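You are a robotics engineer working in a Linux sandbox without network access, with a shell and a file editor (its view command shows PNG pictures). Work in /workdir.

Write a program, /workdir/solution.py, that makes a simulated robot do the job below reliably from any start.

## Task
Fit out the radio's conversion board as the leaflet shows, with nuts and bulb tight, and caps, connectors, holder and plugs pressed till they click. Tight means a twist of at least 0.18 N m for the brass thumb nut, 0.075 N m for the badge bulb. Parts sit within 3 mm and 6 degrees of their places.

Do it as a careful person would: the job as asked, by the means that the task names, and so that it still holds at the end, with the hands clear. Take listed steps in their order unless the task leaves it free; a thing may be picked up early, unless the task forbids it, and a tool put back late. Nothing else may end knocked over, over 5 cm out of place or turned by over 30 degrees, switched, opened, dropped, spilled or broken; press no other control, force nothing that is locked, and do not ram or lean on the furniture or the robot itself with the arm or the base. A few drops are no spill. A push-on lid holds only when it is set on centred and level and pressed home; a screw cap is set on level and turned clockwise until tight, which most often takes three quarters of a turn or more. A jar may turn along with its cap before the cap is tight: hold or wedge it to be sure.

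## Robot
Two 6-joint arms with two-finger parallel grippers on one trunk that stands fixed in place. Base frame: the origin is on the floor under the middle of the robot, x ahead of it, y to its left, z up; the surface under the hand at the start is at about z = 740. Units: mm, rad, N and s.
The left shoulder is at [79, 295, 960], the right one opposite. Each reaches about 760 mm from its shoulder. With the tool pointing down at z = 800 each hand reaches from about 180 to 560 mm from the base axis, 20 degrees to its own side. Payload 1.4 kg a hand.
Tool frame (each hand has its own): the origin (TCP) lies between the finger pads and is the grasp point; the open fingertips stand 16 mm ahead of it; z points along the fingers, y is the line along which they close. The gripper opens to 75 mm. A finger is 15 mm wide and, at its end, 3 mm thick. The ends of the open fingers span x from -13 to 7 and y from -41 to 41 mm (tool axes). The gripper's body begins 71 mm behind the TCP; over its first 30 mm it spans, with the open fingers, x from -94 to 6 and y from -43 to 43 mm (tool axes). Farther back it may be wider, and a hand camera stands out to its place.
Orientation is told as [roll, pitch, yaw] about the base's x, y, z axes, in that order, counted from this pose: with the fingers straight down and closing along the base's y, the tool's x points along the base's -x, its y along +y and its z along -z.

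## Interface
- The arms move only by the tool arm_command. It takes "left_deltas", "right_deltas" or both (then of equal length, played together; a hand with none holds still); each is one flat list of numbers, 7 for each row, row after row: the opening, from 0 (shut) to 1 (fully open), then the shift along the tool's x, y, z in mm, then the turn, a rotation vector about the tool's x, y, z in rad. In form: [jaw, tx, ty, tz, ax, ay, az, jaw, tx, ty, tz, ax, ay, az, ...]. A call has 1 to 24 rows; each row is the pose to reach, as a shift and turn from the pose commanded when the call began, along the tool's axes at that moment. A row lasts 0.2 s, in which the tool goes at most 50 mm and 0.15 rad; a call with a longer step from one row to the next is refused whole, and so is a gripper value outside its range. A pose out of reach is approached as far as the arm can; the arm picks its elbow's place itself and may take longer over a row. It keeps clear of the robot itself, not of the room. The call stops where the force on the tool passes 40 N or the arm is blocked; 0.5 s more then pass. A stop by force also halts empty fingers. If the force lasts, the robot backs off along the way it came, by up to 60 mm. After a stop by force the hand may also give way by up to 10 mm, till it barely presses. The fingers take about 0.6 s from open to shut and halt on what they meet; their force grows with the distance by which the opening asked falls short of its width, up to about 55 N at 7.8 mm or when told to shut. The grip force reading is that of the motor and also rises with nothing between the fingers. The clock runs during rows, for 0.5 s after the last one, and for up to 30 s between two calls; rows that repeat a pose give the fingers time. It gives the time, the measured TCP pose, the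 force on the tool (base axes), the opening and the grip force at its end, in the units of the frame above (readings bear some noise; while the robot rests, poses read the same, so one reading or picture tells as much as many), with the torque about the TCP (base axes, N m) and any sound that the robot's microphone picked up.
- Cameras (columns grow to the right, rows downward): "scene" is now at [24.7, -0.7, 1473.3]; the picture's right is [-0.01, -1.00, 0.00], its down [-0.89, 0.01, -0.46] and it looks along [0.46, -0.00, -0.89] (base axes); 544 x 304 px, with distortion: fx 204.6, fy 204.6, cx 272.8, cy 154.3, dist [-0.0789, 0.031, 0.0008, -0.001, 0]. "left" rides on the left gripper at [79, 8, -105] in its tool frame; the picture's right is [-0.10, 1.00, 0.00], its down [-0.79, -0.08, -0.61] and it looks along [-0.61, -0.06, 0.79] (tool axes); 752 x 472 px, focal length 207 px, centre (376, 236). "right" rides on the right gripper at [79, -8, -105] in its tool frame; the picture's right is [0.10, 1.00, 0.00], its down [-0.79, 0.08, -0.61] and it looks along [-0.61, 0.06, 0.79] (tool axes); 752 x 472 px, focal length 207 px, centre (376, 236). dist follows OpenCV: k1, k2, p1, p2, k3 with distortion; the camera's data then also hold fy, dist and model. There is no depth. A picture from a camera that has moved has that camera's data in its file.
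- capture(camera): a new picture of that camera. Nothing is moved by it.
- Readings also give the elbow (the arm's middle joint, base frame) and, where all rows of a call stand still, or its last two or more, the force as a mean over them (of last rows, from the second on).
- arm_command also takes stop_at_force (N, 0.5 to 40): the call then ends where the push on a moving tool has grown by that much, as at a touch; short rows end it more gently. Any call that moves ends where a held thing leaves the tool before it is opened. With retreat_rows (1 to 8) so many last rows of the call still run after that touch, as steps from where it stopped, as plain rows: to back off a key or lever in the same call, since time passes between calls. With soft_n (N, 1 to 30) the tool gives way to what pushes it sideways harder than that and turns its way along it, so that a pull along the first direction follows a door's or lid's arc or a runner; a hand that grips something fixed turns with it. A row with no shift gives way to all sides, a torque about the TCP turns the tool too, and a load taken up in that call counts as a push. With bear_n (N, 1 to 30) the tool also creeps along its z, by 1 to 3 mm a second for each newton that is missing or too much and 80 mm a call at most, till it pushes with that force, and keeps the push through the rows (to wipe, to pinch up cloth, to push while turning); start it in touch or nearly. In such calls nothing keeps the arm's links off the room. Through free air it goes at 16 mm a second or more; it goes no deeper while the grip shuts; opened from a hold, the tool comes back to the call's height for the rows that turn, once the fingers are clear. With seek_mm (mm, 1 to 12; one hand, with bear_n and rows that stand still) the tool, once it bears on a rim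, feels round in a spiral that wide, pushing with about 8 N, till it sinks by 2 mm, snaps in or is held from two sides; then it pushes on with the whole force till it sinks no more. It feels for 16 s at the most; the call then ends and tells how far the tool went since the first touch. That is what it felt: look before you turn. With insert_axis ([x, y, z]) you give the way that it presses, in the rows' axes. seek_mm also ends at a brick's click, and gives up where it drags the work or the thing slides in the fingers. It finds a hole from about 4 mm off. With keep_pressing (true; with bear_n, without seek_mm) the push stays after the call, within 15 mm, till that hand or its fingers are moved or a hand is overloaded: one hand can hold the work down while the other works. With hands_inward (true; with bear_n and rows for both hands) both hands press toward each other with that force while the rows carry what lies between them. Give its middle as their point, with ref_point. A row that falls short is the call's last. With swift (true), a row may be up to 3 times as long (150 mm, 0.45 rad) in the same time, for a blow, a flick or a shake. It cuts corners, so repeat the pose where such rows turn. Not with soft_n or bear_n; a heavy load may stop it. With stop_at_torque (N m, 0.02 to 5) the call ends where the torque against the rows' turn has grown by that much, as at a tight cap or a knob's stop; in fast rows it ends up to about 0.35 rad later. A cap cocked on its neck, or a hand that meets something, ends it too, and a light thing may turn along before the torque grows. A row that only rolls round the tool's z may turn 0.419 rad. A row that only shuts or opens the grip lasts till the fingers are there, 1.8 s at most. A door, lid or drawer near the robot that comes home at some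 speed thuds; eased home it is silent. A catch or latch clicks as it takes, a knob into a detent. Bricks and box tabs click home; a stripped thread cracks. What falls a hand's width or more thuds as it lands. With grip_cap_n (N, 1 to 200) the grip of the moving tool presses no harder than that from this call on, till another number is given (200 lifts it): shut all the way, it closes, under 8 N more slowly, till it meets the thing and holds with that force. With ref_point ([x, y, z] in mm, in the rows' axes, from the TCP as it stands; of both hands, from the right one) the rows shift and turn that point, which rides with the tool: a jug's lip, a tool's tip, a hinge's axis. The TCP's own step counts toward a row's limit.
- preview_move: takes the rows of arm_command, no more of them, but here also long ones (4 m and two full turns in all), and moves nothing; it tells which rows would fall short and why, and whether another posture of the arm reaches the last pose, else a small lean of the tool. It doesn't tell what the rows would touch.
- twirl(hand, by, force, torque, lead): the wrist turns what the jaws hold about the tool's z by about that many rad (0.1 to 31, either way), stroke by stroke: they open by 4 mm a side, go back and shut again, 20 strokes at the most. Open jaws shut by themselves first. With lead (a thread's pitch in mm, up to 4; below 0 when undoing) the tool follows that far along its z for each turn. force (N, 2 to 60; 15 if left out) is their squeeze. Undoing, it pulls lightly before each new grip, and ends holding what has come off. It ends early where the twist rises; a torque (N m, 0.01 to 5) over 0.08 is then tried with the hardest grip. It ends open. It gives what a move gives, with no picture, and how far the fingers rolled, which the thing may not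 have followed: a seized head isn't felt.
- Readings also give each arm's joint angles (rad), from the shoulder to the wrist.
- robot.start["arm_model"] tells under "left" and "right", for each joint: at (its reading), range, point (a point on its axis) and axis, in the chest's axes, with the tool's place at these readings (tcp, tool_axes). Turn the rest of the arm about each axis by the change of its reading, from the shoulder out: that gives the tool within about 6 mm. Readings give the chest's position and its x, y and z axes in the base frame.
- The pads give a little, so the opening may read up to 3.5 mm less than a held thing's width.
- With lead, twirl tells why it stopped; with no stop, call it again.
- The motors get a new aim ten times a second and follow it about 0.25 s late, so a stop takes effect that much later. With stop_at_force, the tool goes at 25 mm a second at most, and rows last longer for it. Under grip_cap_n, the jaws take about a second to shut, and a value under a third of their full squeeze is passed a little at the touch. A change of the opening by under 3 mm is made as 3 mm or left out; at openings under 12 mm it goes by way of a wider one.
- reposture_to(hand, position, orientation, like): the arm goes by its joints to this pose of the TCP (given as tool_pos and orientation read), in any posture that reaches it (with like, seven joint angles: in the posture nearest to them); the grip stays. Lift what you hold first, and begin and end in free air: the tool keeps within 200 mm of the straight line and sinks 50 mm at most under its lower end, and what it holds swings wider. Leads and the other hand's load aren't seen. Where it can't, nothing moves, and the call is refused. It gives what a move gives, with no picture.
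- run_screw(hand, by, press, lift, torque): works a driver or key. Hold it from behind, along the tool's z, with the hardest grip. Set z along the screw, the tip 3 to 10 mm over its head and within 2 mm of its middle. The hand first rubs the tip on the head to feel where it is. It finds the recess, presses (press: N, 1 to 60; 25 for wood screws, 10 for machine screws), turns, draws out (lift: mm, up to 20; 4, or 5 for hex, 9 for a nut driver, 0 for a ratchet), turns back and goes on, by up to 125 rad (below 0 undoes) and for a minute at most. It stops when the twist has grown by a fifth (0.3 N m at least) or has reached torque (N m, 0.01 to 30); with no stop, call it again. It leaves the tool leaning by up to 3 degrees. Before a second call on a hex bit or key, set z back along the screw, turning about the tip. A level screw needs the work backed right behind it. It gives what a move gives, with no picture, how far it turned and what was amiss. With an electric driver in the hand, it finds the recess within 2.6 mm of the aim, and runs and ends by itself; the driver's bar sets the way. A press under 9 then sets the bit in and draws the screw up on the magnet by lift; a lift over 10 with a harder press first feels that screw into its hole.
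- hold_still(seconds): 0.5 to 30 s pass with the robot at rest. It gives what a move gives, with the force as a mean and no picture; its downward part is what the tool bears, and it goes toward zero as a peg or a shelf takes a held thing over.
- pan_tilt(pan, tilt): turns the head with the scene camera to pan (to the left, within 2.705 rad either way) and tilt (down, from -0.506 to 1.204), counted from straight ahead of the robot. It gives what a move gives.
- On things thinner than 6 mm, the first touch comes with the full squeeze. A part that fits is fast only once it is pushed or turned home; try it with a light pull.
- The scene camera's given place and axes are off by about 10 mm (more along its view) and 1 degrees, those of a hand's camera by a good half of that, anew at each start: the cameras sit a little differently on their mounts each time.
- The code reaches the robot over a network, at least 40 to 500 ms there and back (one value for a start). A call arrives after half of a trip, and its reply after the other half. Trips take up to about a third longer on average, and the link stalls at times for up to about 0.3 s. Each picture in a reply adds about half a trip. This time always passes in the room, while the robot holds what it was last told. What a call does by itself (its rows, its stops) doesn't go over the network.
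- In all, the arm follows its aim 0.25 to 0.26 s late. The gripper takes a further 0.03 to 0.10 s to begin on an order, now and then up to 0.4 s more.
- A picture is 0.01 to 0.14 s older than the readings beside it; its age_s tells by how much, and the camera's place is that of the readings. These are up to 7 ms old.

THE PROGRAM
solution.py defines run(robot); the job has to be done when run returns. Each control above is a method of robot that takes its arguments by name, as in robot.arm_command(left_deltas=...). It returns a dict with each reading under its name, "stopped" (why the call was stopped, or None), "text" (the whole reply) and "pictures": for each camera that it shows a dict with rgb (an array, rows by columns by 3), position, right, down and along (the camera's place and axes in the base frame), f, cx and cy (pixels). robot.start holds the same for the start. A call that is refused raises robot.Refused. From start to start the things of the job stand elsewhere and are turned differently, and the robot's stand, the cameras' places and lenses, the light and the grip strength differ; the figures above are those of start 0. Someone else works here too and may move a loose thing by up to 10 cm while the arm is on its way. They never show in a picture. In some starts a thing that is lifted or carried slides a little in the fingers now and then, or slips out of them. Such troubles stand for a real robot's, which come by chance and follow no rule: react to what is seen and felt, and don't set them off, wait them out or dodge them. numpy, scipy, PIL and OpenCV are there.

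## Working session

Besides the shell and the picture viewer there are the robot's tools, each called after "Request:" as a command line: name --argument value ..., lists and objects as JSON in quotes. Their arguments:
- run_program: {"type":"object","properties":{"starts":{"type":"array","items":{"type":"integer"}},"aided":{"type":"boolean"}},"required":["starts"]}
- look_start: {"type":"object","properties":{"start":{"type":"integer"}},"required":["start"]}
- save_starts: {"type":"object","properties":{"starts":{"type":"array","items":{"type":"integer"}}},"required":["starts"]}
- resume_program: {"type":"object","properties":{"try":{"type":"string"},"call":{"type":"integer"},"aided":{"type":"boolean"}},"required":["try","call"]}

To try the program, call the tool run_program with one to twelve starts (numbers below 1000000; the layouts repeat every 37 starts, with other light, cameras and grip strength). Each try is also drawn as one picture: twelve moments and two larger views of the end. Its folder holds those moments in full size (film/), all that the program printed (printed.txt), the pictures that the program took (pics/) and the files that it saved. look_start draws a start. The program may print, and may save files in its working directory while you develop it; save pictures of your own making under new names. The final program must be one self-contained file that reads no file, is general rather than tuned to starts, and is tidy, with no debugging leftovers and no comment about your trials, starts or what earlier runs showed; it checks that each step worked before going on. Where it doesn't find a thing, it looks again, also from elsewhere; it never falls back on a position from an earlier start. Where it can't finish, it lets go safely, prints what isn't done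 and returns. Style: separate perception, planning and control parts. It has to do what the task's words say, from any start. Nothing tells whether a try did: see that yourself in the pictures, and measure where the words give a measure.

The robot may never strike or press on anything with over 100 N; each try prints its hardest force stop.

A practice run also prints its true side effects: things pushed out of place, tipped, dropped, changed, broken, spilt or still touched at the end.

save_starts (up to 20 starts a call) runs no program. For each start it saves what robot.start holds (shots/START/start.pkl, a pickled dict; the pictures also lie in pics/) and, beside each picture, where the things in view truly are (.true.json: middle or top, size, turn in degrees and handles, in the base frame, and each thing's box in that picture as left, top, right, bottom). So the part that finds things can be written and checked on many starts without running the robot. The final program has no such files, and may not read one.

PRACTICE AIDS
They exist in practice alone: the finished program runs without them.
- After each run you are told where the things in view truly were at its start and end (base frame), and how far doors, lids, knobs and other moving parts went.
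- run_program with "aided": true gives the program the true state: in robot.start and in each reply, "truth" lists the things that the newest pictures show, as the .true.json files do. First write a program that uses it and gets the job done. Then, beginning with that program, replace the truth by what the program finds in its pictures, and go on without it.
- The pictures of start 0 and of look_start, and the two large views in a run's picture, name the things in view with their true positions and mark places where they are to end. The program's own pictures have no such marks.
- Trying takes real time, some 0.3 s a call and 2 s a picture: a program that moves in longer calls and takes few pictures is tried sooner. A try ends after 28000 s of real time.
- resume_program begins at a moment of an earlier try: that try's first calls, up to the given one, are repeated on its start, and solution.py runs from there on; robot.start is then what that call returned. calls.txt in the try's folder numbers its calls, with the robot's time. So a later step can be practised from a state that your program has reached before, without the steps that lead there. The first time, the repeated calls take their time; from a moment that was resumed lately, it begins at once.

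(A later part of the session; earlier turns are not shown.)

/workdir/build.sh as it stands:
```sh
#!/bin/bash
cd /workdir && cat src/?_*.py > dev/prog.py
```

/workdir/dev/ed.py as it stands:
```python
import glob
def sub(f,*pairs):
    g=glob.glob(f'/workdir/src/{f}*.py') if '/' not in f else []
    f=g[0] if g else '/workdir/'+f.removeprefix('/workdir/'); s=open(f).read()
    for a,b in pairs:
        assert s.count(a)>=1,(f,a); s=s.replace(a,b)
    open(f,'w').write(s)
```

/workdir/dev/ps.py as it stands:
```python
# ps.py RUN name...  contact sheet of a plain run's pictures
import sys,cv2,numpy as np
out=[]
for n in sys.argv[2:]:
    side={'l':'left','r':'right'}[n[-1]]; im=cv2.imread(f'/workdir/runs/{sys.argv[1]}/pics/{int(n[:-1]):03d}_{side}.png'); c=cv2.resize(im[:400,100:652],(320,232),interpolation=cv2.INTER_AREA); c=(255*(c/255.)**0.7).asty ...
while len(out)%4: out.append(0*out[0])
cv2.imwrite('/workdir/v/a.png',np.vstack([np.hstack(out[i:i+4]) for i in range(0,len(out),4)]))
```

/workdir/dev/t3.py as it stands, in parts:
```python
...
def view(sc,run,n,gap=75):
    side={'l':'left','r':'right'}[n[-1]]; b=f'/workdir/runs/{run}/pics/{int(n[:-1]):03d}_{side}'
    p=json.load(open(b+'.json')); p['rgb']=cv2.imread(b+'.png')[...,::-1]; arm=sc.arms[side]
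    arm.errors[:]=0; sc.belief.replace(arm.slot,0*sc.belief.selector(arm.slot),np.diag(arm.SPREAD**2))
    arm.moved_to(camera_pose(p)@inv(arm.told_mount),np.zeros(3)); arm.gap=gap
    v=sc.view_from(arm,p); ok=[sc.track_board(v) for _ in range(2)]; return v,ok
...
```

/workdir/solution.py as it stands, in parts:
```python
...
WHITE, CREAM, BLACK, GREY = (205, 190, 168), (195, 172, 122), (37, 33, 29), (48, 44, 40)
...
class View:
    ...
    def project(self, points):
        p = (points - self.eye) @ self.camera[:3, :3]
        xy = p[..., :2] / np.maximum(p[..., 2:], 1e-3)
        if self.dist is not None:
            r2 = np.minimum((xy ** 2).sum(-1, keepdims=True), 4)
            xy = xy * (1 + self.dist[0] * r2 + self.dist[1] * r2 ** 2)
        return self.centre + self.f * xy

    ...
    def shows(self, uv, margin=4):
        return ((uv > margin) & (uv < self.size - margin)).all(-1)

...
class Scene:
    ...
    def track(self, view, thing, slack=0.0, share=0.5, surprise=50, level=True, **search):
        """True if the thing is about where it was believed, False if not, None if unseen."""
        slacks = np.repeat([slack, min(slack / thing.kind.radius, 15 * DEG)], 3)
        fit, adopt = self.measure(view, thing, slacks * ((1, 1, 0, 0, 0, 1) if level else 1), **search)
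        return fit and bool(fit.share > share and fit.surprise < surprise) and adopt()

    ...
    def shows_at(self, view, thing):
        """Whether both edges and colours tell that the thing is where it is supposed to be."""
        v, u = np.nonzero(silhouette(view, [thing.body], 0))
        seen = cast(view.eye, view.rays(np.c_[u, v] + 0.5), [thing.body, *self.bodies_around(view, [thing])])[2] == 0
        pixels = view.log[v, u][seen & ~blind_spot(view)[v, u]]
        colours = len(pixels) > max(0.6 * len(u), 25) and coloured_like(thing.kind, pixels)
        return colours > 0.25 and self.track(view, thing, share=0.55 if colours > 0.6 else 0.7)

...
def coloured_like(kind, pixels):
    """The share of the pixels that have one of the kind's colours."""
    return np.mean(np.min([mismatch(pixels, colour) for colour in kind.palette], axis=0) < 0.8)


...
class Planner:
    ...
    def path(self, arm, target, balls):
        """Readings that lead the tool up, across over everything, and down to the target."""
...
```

```bash
cd /workdir && python - <<'E'
import sys; sys.path.insert(0,'dev')
import ed
ed.sub('e_s',
("""        colours = len(pixels) > max(0.6 * len(u), 25) and coloured_like(thing.kind, pixels)
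""","""        if len(pixels) < max(0.6 * len(u), 25) or not view.shows(view.project(thing.middle), 15):
            return False
        colours = coloured_like(thing.kind, pixels)
"""))
E
./build.sh; (cd dev; timeout 100 python t3.py 2>&1 | grep -v Warn); cat src/?_*.py > solution.py; cp -r src src_072; cp solution.py solution_072.py; python -c "import solution; print('ok')"; awk 'length>120' solution.py | wc -l
```

```text
361l [True, True] [(6, 'cap'), (10, 'terminal block')]
449l [True, True] [(5, 'cap'), (6, 'cap')]
516l [True, True] [(6, 'cap')]
622l [True, True] [(5, 'cap'), (6, 'cap')]
694l [True, True] [(6, 'cap')]
749l [True, True] [(6, 'cap')]
624l [True, True] [(5, 'cap')]
750l [True, True] [(6, 'cap')]
008l [True, True] []
010l [True, True] []
025r [True, True] []
028r [True, True] []
009l [True, True] []
012l [True, True] []
028r [True, True] []
030r [True, True] []
leg left
True [-0. -0.  0.] 2 [0, 1] [0]
ok
0
```

```bash
cd /workdir && python - <<'E'
import sys; sys.path.insert(0,'dev')
import ed
ed.sub('e_s',
("""        return colours > 0.25 and self.track(view, thing, share=0.55 if colours > 0.6 else 0.7)
""","""        tinged = BLACK in thing.kind.palette and colours > 0.25     # black takes on the colours round it
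        return self.track(view, thing, share=0.55) if colours > 0.6 else tinged and self.track(view, thing, share=0.7)
"""))
E
./build.sh; (cd dev; timeout 100 python t3.py 2>&1 | grep -v Warn | head -9); cat src/?_*.py > solution.py; cp src/* src_072/; cp solution.py solution_072.py; python -c "import solution; print('ok')"; awk 'length>120' solution.py | wc -l
```

```text
361l [True, True] [(6, 'cap')]
449l [True, True] [(5, 'cap'), (6, 'cap')]
516l [True, True] [(6, 'cap')]
622l [True, True] [(5, 'cap'), (6, 'cap')]
694l [True, True] [(6, 'cap')]
749l [True, True] [(6, 'cap')]
624l [True, True] [(5, 'cap')]
750l [True, True] [(6, 'cap')]
008l [True, True] []
ok
0
```

Request:
run_program --starts '[320,328,330,331]'

```text
start 320: the program ran to its end; ended at 2081 s after 1227 calls; force stops 0; side effects: none; picture: runs/072_start320/film.png
truly, at the start (base frame, mm): conversion board middle [525.0, -70.0, 778.0], turned -90.0 degrees; red amplifier module middle [608.0, -351.0, 751.0], turned 4.0 degrees; white spacer middle [432.0, -317.0, 747.0], turned 138.0 degrees; white spacer middle [469.0, -309.0, 747.0], turned -3.0 degrees; white spacer middle [333.0, -232.0, 747.0], turned -52.0 degrees; white spacer middle [500.0, -436.0, 747.0], turned -26.0 degrees; black power supply middle [637.0, 165.0, 756.0], turned -98.0 degrees; wooden clamp bar middle [436.0, 212.0, 746.0], turned -100.0 degrees; black post cap middle [452.0, -258.0, 746.0], turned 137.0 degrees; black post cap middle [491.0, -490.0, 746.0], turned 59.0 degrees; black post cap middle [384.0, -379.0, 746.0], turned -117.0 degrees; black post cap middle [656.0, -251.0, 746.0], turned -129.0 degrees; green terminal block middle [408.0, -244.0, 746.0], turned -67.0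 degrees; green terminal block middle [393.0, -320.0, 746.0], turned 55.0 degrees; brass thumb nut middle [564.0, 121.0, 747.0], turned -143.0 degrees; brass thumb nut middle [418.0, 96.0, 747.0], turned -3.0 degrees
truly, at the end (base frame, mm): conversion board middle [505.0, -49.0, 778.0], turned -93.0 degrees; red amplifier module middle [463.0, 15.0, 780.0], turned -93.0 degrees; black power supply middle [560.0, 10.0, 771.0], turned -93.0 degrees; wooden clamp bar middle [560.0, 6.0, 793.0], turned 86.0 degrees; green terminal block middle [437.0, 35.0, 782.0], turned 88.0 degrees; brass thumb nut middle [593.0, 4.0, 808.0], turned 135.0 degrees; brass thumb nut middle [526.0, 8.0, 806.0], turned 48.0 degrees; green lever connector middle [383.0, 51.0, 747.0], turned 117.0 degrees; green lever connector middle [372.0, 272.0, 747.0], turned 176.0 degrees; badge lamp holder middle [363.0, -13.0, 753.0], turned 25.0 degrees; badge bulb middle [506.0, -467.0, 751.0], turned -2.0 degrees; supply plug middle [650.0, 179.0, 746.0], turned 148.0 degrees; brown test lead middle [375.0, -658.0, 743.0]; green test lead middle [444.0, -658.0, 743.0]; brown test plug middle [358.0, -744.0, 746.0], turned 0.0 degrees; brown test plug middle [392.0, -744.0, 746.0], turned 0.0 degrees
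Stopped: no thumb nut is to be found.
Not done: thumb nut, thumb nut, plug, lever connector, lever connector, lamp holder, bulb.

start 328: the program ran to its end; ended at 1887 s after 1145 calls; force stops 0; side effects: none; picture: runs/072_start328/film.png
truly, at the start (base frame, mm): conversion board middle [513.0, 101.0, 778.0], turned -95.0 degrees; red amplifier module middle [636.0, -374.0, 751.0], turned -153.0 degrees; white spacer middle [368.0, 233.0, 747.0], turned 44.0 degrees; white spacer middle [460.0, -331.0, 747.0], turned -36.0 degrees; white spacer middle [368.0, -193.0, 747.0], turned 147.0 degrees; black power supply middle [557.0, 319.0, 756.0], turned -170.0 degrees; wooden clamp bar middle [408.0, 403.0, 746.0], turned -98.0 degrees; black post cap middle [563.0, -119.0, 746.0], turned 130.0 degrees; black post cap middle [350.0, 192.0, 746.0], turned -61.0 degrees; black post cap middle [381.0, -87.0, 746.0], turned 119.0 degrees; black post cap middle [529.0, -200.0, 746.0], turned -167.0 degrees; green terminal block middle [343.0, -151.0, 746.0], turned 3.0 degrees; green terminal block middle [447.0, -213.0, 746.0], turned -160.0 degrees; brass thumb nut middle [415.0, 464.0, 747.0], turned 84.0 degrees; brass thumb nut middle [666.0, 398.0, 747.0], turned -65.0 degrees; green lever connector middle [432.0, 287.0, 747.0], turned 161.0 degrees
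truly, at the end (base frame, mm): conversion board middle [512.0, 102.0, 778.0], turned -95.0 degrees; red amplifier module middle [473.0, 168.0, 780.0], turned -95.0 degrees; white spacer middle [437.0, 121.0, 762.0], turned 19.0 degrees; white spacer middle [501.0, 116.0, 762.0], turned 171.0 degrees; black power supply middle [569.0, 159.0, 771.0], turned -96.0 degrees; wooden clamp bar middle [570.0, 155.0, 793.0], turned -96.0 degrees; black post cap middle [501.0, 116.0, 778.0], turned -121.0 degrees; black post cap middle [510.0, 214.0, 778.0], turned 82.0 degrees; black post cap middle [437.0, 122.0, 778.0], turned 19.0 degrees; green terminal block middle [448.0, 188.0, 782.0], turned -95.0 degrees; green terminal block middle [445.0, 152.0, 782.0], turned -95.0 degrees; brass thumb nut middle [603.0, 152.0, 806.0], turned 34.0 degrees; brass thumb nut middle [535.0, 158.0, 806.0], turned 166.0 degrees; green lever connector middle [451.0, 7.0, 762.0], turned 84.0 degrees; green lever connector middle [456.0, 63.0, 762.0], turned -95.0 degrees; badge lamp holder middle [554.0, 12.0, 779.0], turned 175.0 degrees
The board is fitted out.

start 330: the program ran to its end; ended at 2151 s after 1176 calls; force stops 0; side effects: none; picture: runs/072_start330/film.png
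truly, at the start (base frame, mm): conversion board middle [475.0, 80.0, 778.0], turned -90.0 degrees; red amplifier module middle [593.0, -271.0, 751.0], turned -119.0 degrees; white spacer middle [509.0, -127.0, 747.0], turned -114.0 degrees; white spacer middle [422.0, -118.0, 747.0], turned -92.0 degrees; white spacer middle [300.0, -175.0, 747.0], turned -177.0 degrees; white spacer middle [427.0, -148.0, 747.0], turned 29.0 degrees; black power supply middle [561.0, 305.0, 756.0], turned -75.0 degrees; wooden clamp bar middle [313.0, 315.0, 746.0], turned -116.0 degrees; black post cap middle [295.0, 173.0, 746.0], turned 5.0 degrees; black post cap middle [350.0, -160.0, 746.0], turned -126.0 degrees; black post cap middle [622.0, 26.0, 746.0], turned -34.0 degrees; black post cap middle [644.0, -162.0, 746.0], turned 86.0 degrees; green terminal block middle [327.0, -103.0, 746.0], turned -92.0 degrees; green terminal block middle [314.0, 121.0, 746.0], turned -133.0 degrees; brass thumb nut middle [489.0, 482.0, 747.0], turned -100.0 degrees; brass thumb nut middle [484.0, 259.0, 747.0], turned 78.0 degrees
truly, at the end (base frame, mm): conversion board middle [456.0, 95.0, 778.0], turned -95.0 degrees; red amplifier module middle [418.0, 162.0, 780.0], turned -95.0 degrees; white spacer middle [445.0, 110.0, 762.0], turned 136.0 degrees; white spacer middle [382.0, 115.0, 762.0], turned -134.0 degrees; white spacer middle [391.0, 213.0, 762.0], turned 7.0 degrees; black power supply middle [513.0, 153.0, 771.0], turned -96.0 degrees; wooden clamp bar middle [513.0, 148.0, 793.0], turned 83.0 degrees; black post cap middle [455.0, 207.0, 778.0], turned 51.0 degrees; black post cap middle [445.0, 109.0, 778.0], turned -141.0 degrees; black post cap middle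 [391.0, 213.0, 778.0], turned -109.0 degrees; black post cap middle [382.0, 116.0, 778.0], turned -126.0 degrees; green terminal block middle [390.0, 146.0, 782.0], turned -95.0 degrees; green terminal block middle [393.0, 182.0, 782.0], turned -95.0 degrees; brass thumb nut middle [479.0, 151.0, 806.0], turned 2.0 degrees; brass thumb nut middle [547.0, 145.0, 806.0], turned -136.0 degrees; green lever connector middle [400.0, 57.0, 762.0], turned 84.0 degrees
The board is fitted out.

start 331: the program ran to its end; ended at 1977 s after 1121 calls; force stops 0; side effects: none; picture: runs/072_start331/film.png
truly, at the start (base frame, mm): conversion board middle [544.0, 94.0, 778.0], turned -90.0 degrees; red amplifier module middle [534.0, -146.0, 751.0], turned -72.0 degrees; white spacer middle [406.0, 114.0, 747.0], turned 125.0 degrees; white spacer middle [411.0, -136.0, 747.0], turned 82.0 degrees; black power supply middle [610.0, 339.0, 756.0], turned -99.0 degrees; wooden clamp bar middle [420.0, 446.0, 746.0], turned -131.0 degrees; black post cap middle [533.0, -305.0, 746.0], turned -34.0 degrees; black post cap middle [443.0, -222.0, 746.0], turned 58.0 degrees; black post cap middle [636.0, -348.0, 746.0], turned -17.0 degrees; black post cap middle [433.0, -63.0, 746.0], turned 55.0 degrees; green terminal block middle [335.0, -111.0, 746.0], turned 56.0 degrees; brass thumb nut middle [390.0, 224.0, 747.0], turned -166.0 degrees; brass thumb nut middle [456.0, 372.0, 747.0], turned 112.0 degrees; green lever connector middle [408.0, 174.0, 747.0], turned -81.0 degrees; green lever connector middle [356.0, 295.0, 747.0], turned 169.0 degrees; badge lamp holder middle [375.0, -199.0, 753.0], turned -19.0 degrees
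truly, at the end (base frame, mm): conversion board middle [544.0, 94.0, 778.0], turned -90.0 degrees; red amplifier module middle [500.0, 156.0, 780.0], turned -89.0 degrees; white spacer middle [468.0, 107.0, 762.0], turned 162.0 degrees; white spacer middle [532.0, 108.0, 762.0], turned 111.0 degrees; white spacer middle [468.0, 205.0, 762.0], turned 69.0 degrees; black power supply middle [596.0, 157.0, 771.0], turned -90.0 degrees; wooden clamp bar middle [597.0, 152.0, 793.0], turned -90.0 degrees; black post cap middle [468.0, 205.0, 778.0], turned -12.0 degrees; black post cap middle [532.0, 107.0, 778.0], turned -27.0 degrees; black post cap middle [468.0, 107.0, 778.0], turned 159.0 degrees; black post cap middle [532.0, 205.0, 778.0], turned -13.0 degrees; green terminal block middle [473.0, 174.0, 782.0], turned 91.0 degrees; green terminal block middle [474.0, 138.0, 782.0], turned 91.0 degrees; brass thumb nut middle [630.0, 153.0, 806.0], turned -122.0 degrees; brass thumb nut middle [562.0, 152.0, 806.0], turned -19.0 degrees; green lever connector middle [493.0, 50.0, 762.0], turned -89.0 degrees
The board is fitted out.
```

```bash
cd /workdir && cmp solution.py runs/072_start330/solution.py && echo same; python - <<'E'
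import cv2,numpy as np
out=[]
for r in ['071_start%d'%s for s in (322,323,324,325,326,327,329)]+['072_start%d'%s for s in (328,330,331)]:
    im=cv2.imread(f'runs/{r}/film.png')[660:920,0:640].copy(); cv2.putText(im,r,(4,16),0,.55,(255,255,255),2); out.append(cv2.resize(im,None,fx=1.2,fy=1.2,interpolation=cv2.INTER_CUBIC))
cv2.imwrite('v/b.png',np.vstack([np.hstack(out[i:i+2]) for i in range(0,10,2)]))
E
ls runs/072_start320/pics | grep png | grep -v scene | sed 's/.png//g; s/_left/l/g; s/_right/r/g' | sort -n | awk '$1+0>740 && $1+0<1060' | tr '\n' ' '; cd dev; python ps.py 072_start320 $(ls ../runs/072_start320/pics | grep png | grep -v scene | sed 's/.png//g; s/_left/l/g; s/_right/r/g' | sort -n | awk '$1+0>780 && $1+0<1100' | awk 'NR%5==0' | head -20)
```

```text
same
744l 748l 753l 755l 758l 760l 763l 766l 768l 773l 775l 778l 781l 784l 787l 789l 791l 794l 798l 801r 803r 804r 807l 810r 813r 817r 819r 821r 823r 828r 831r 835l 838l 842l 846r 849r 852r 854r 856r 858r 863r 868r 871r 873r 875r 895r 914r 936r 956r 975r 996l 998l 1000l 1003l 1007l 1009l 1011l 1013l 1018l 1021l 1024r 1026r 1028r 1050r 
```

View /workdir/v/b.png

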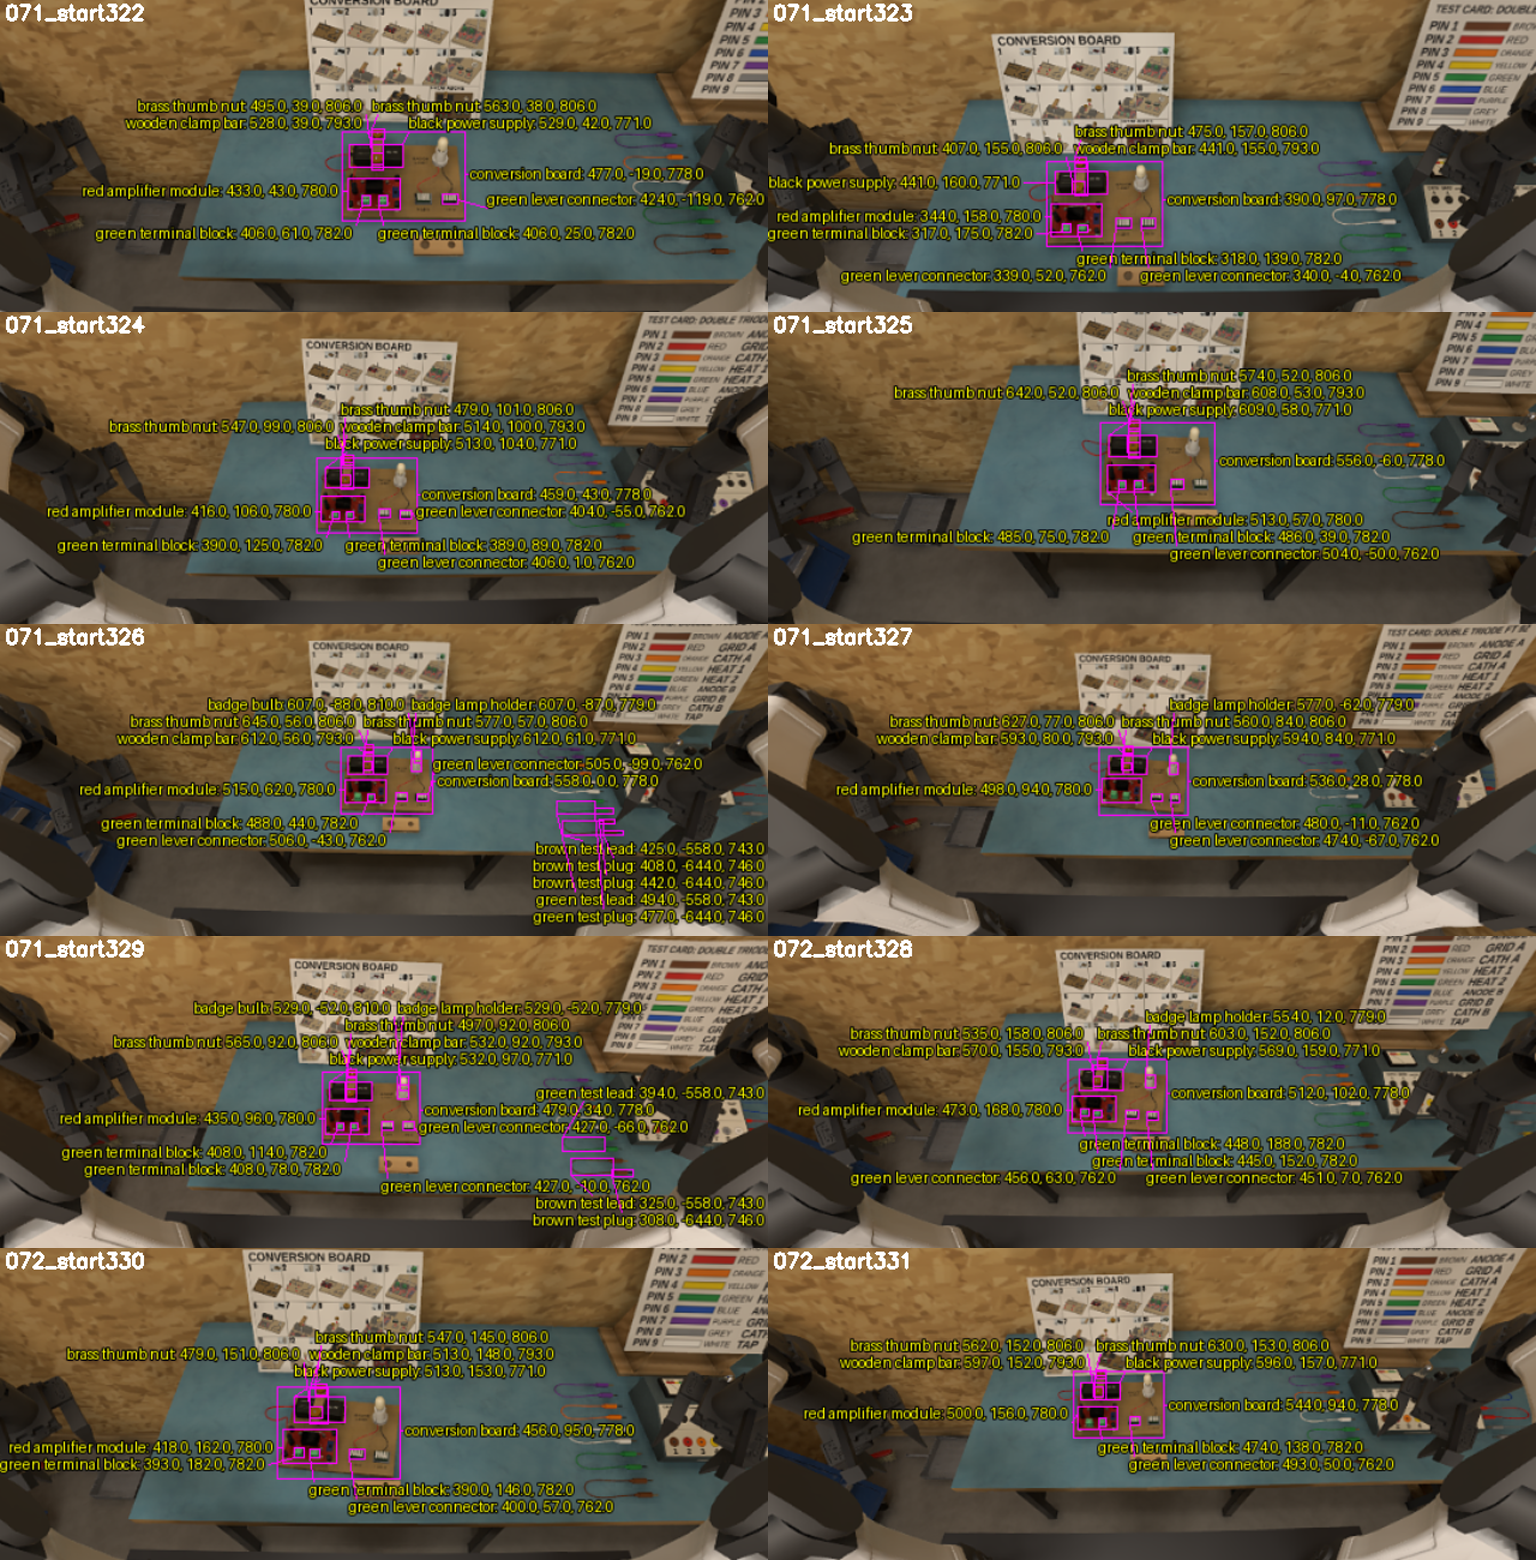

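View /workdir/v/a.png

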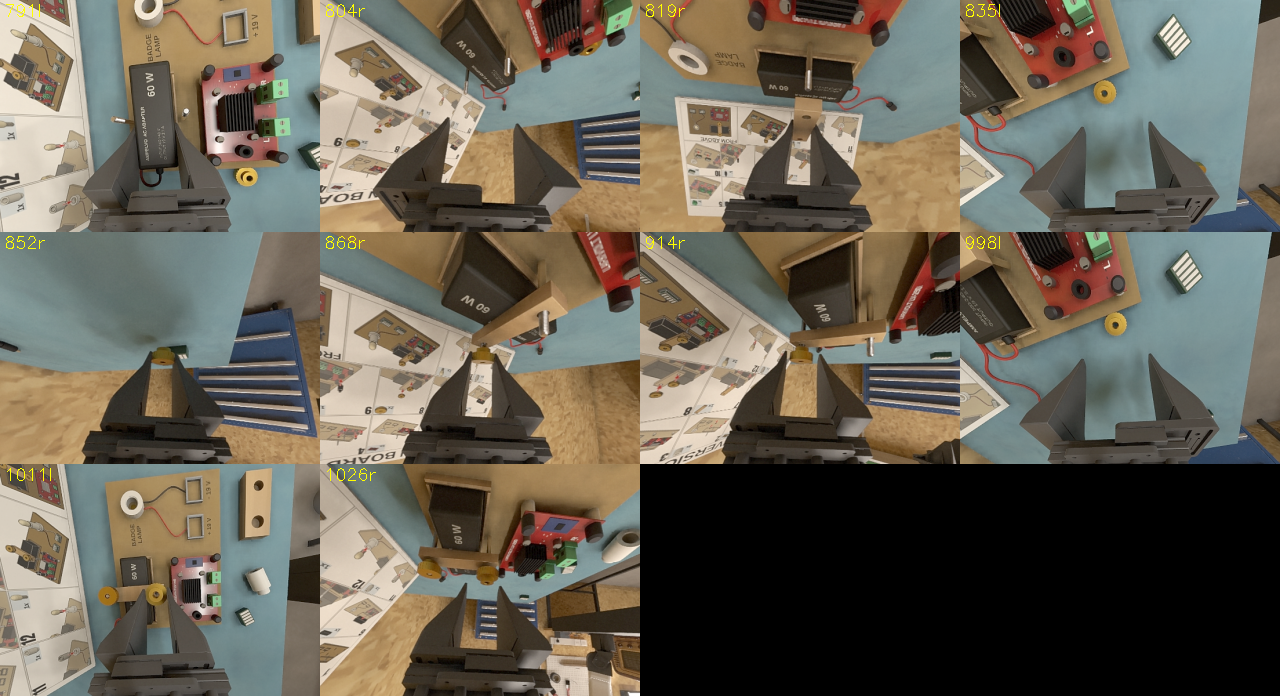

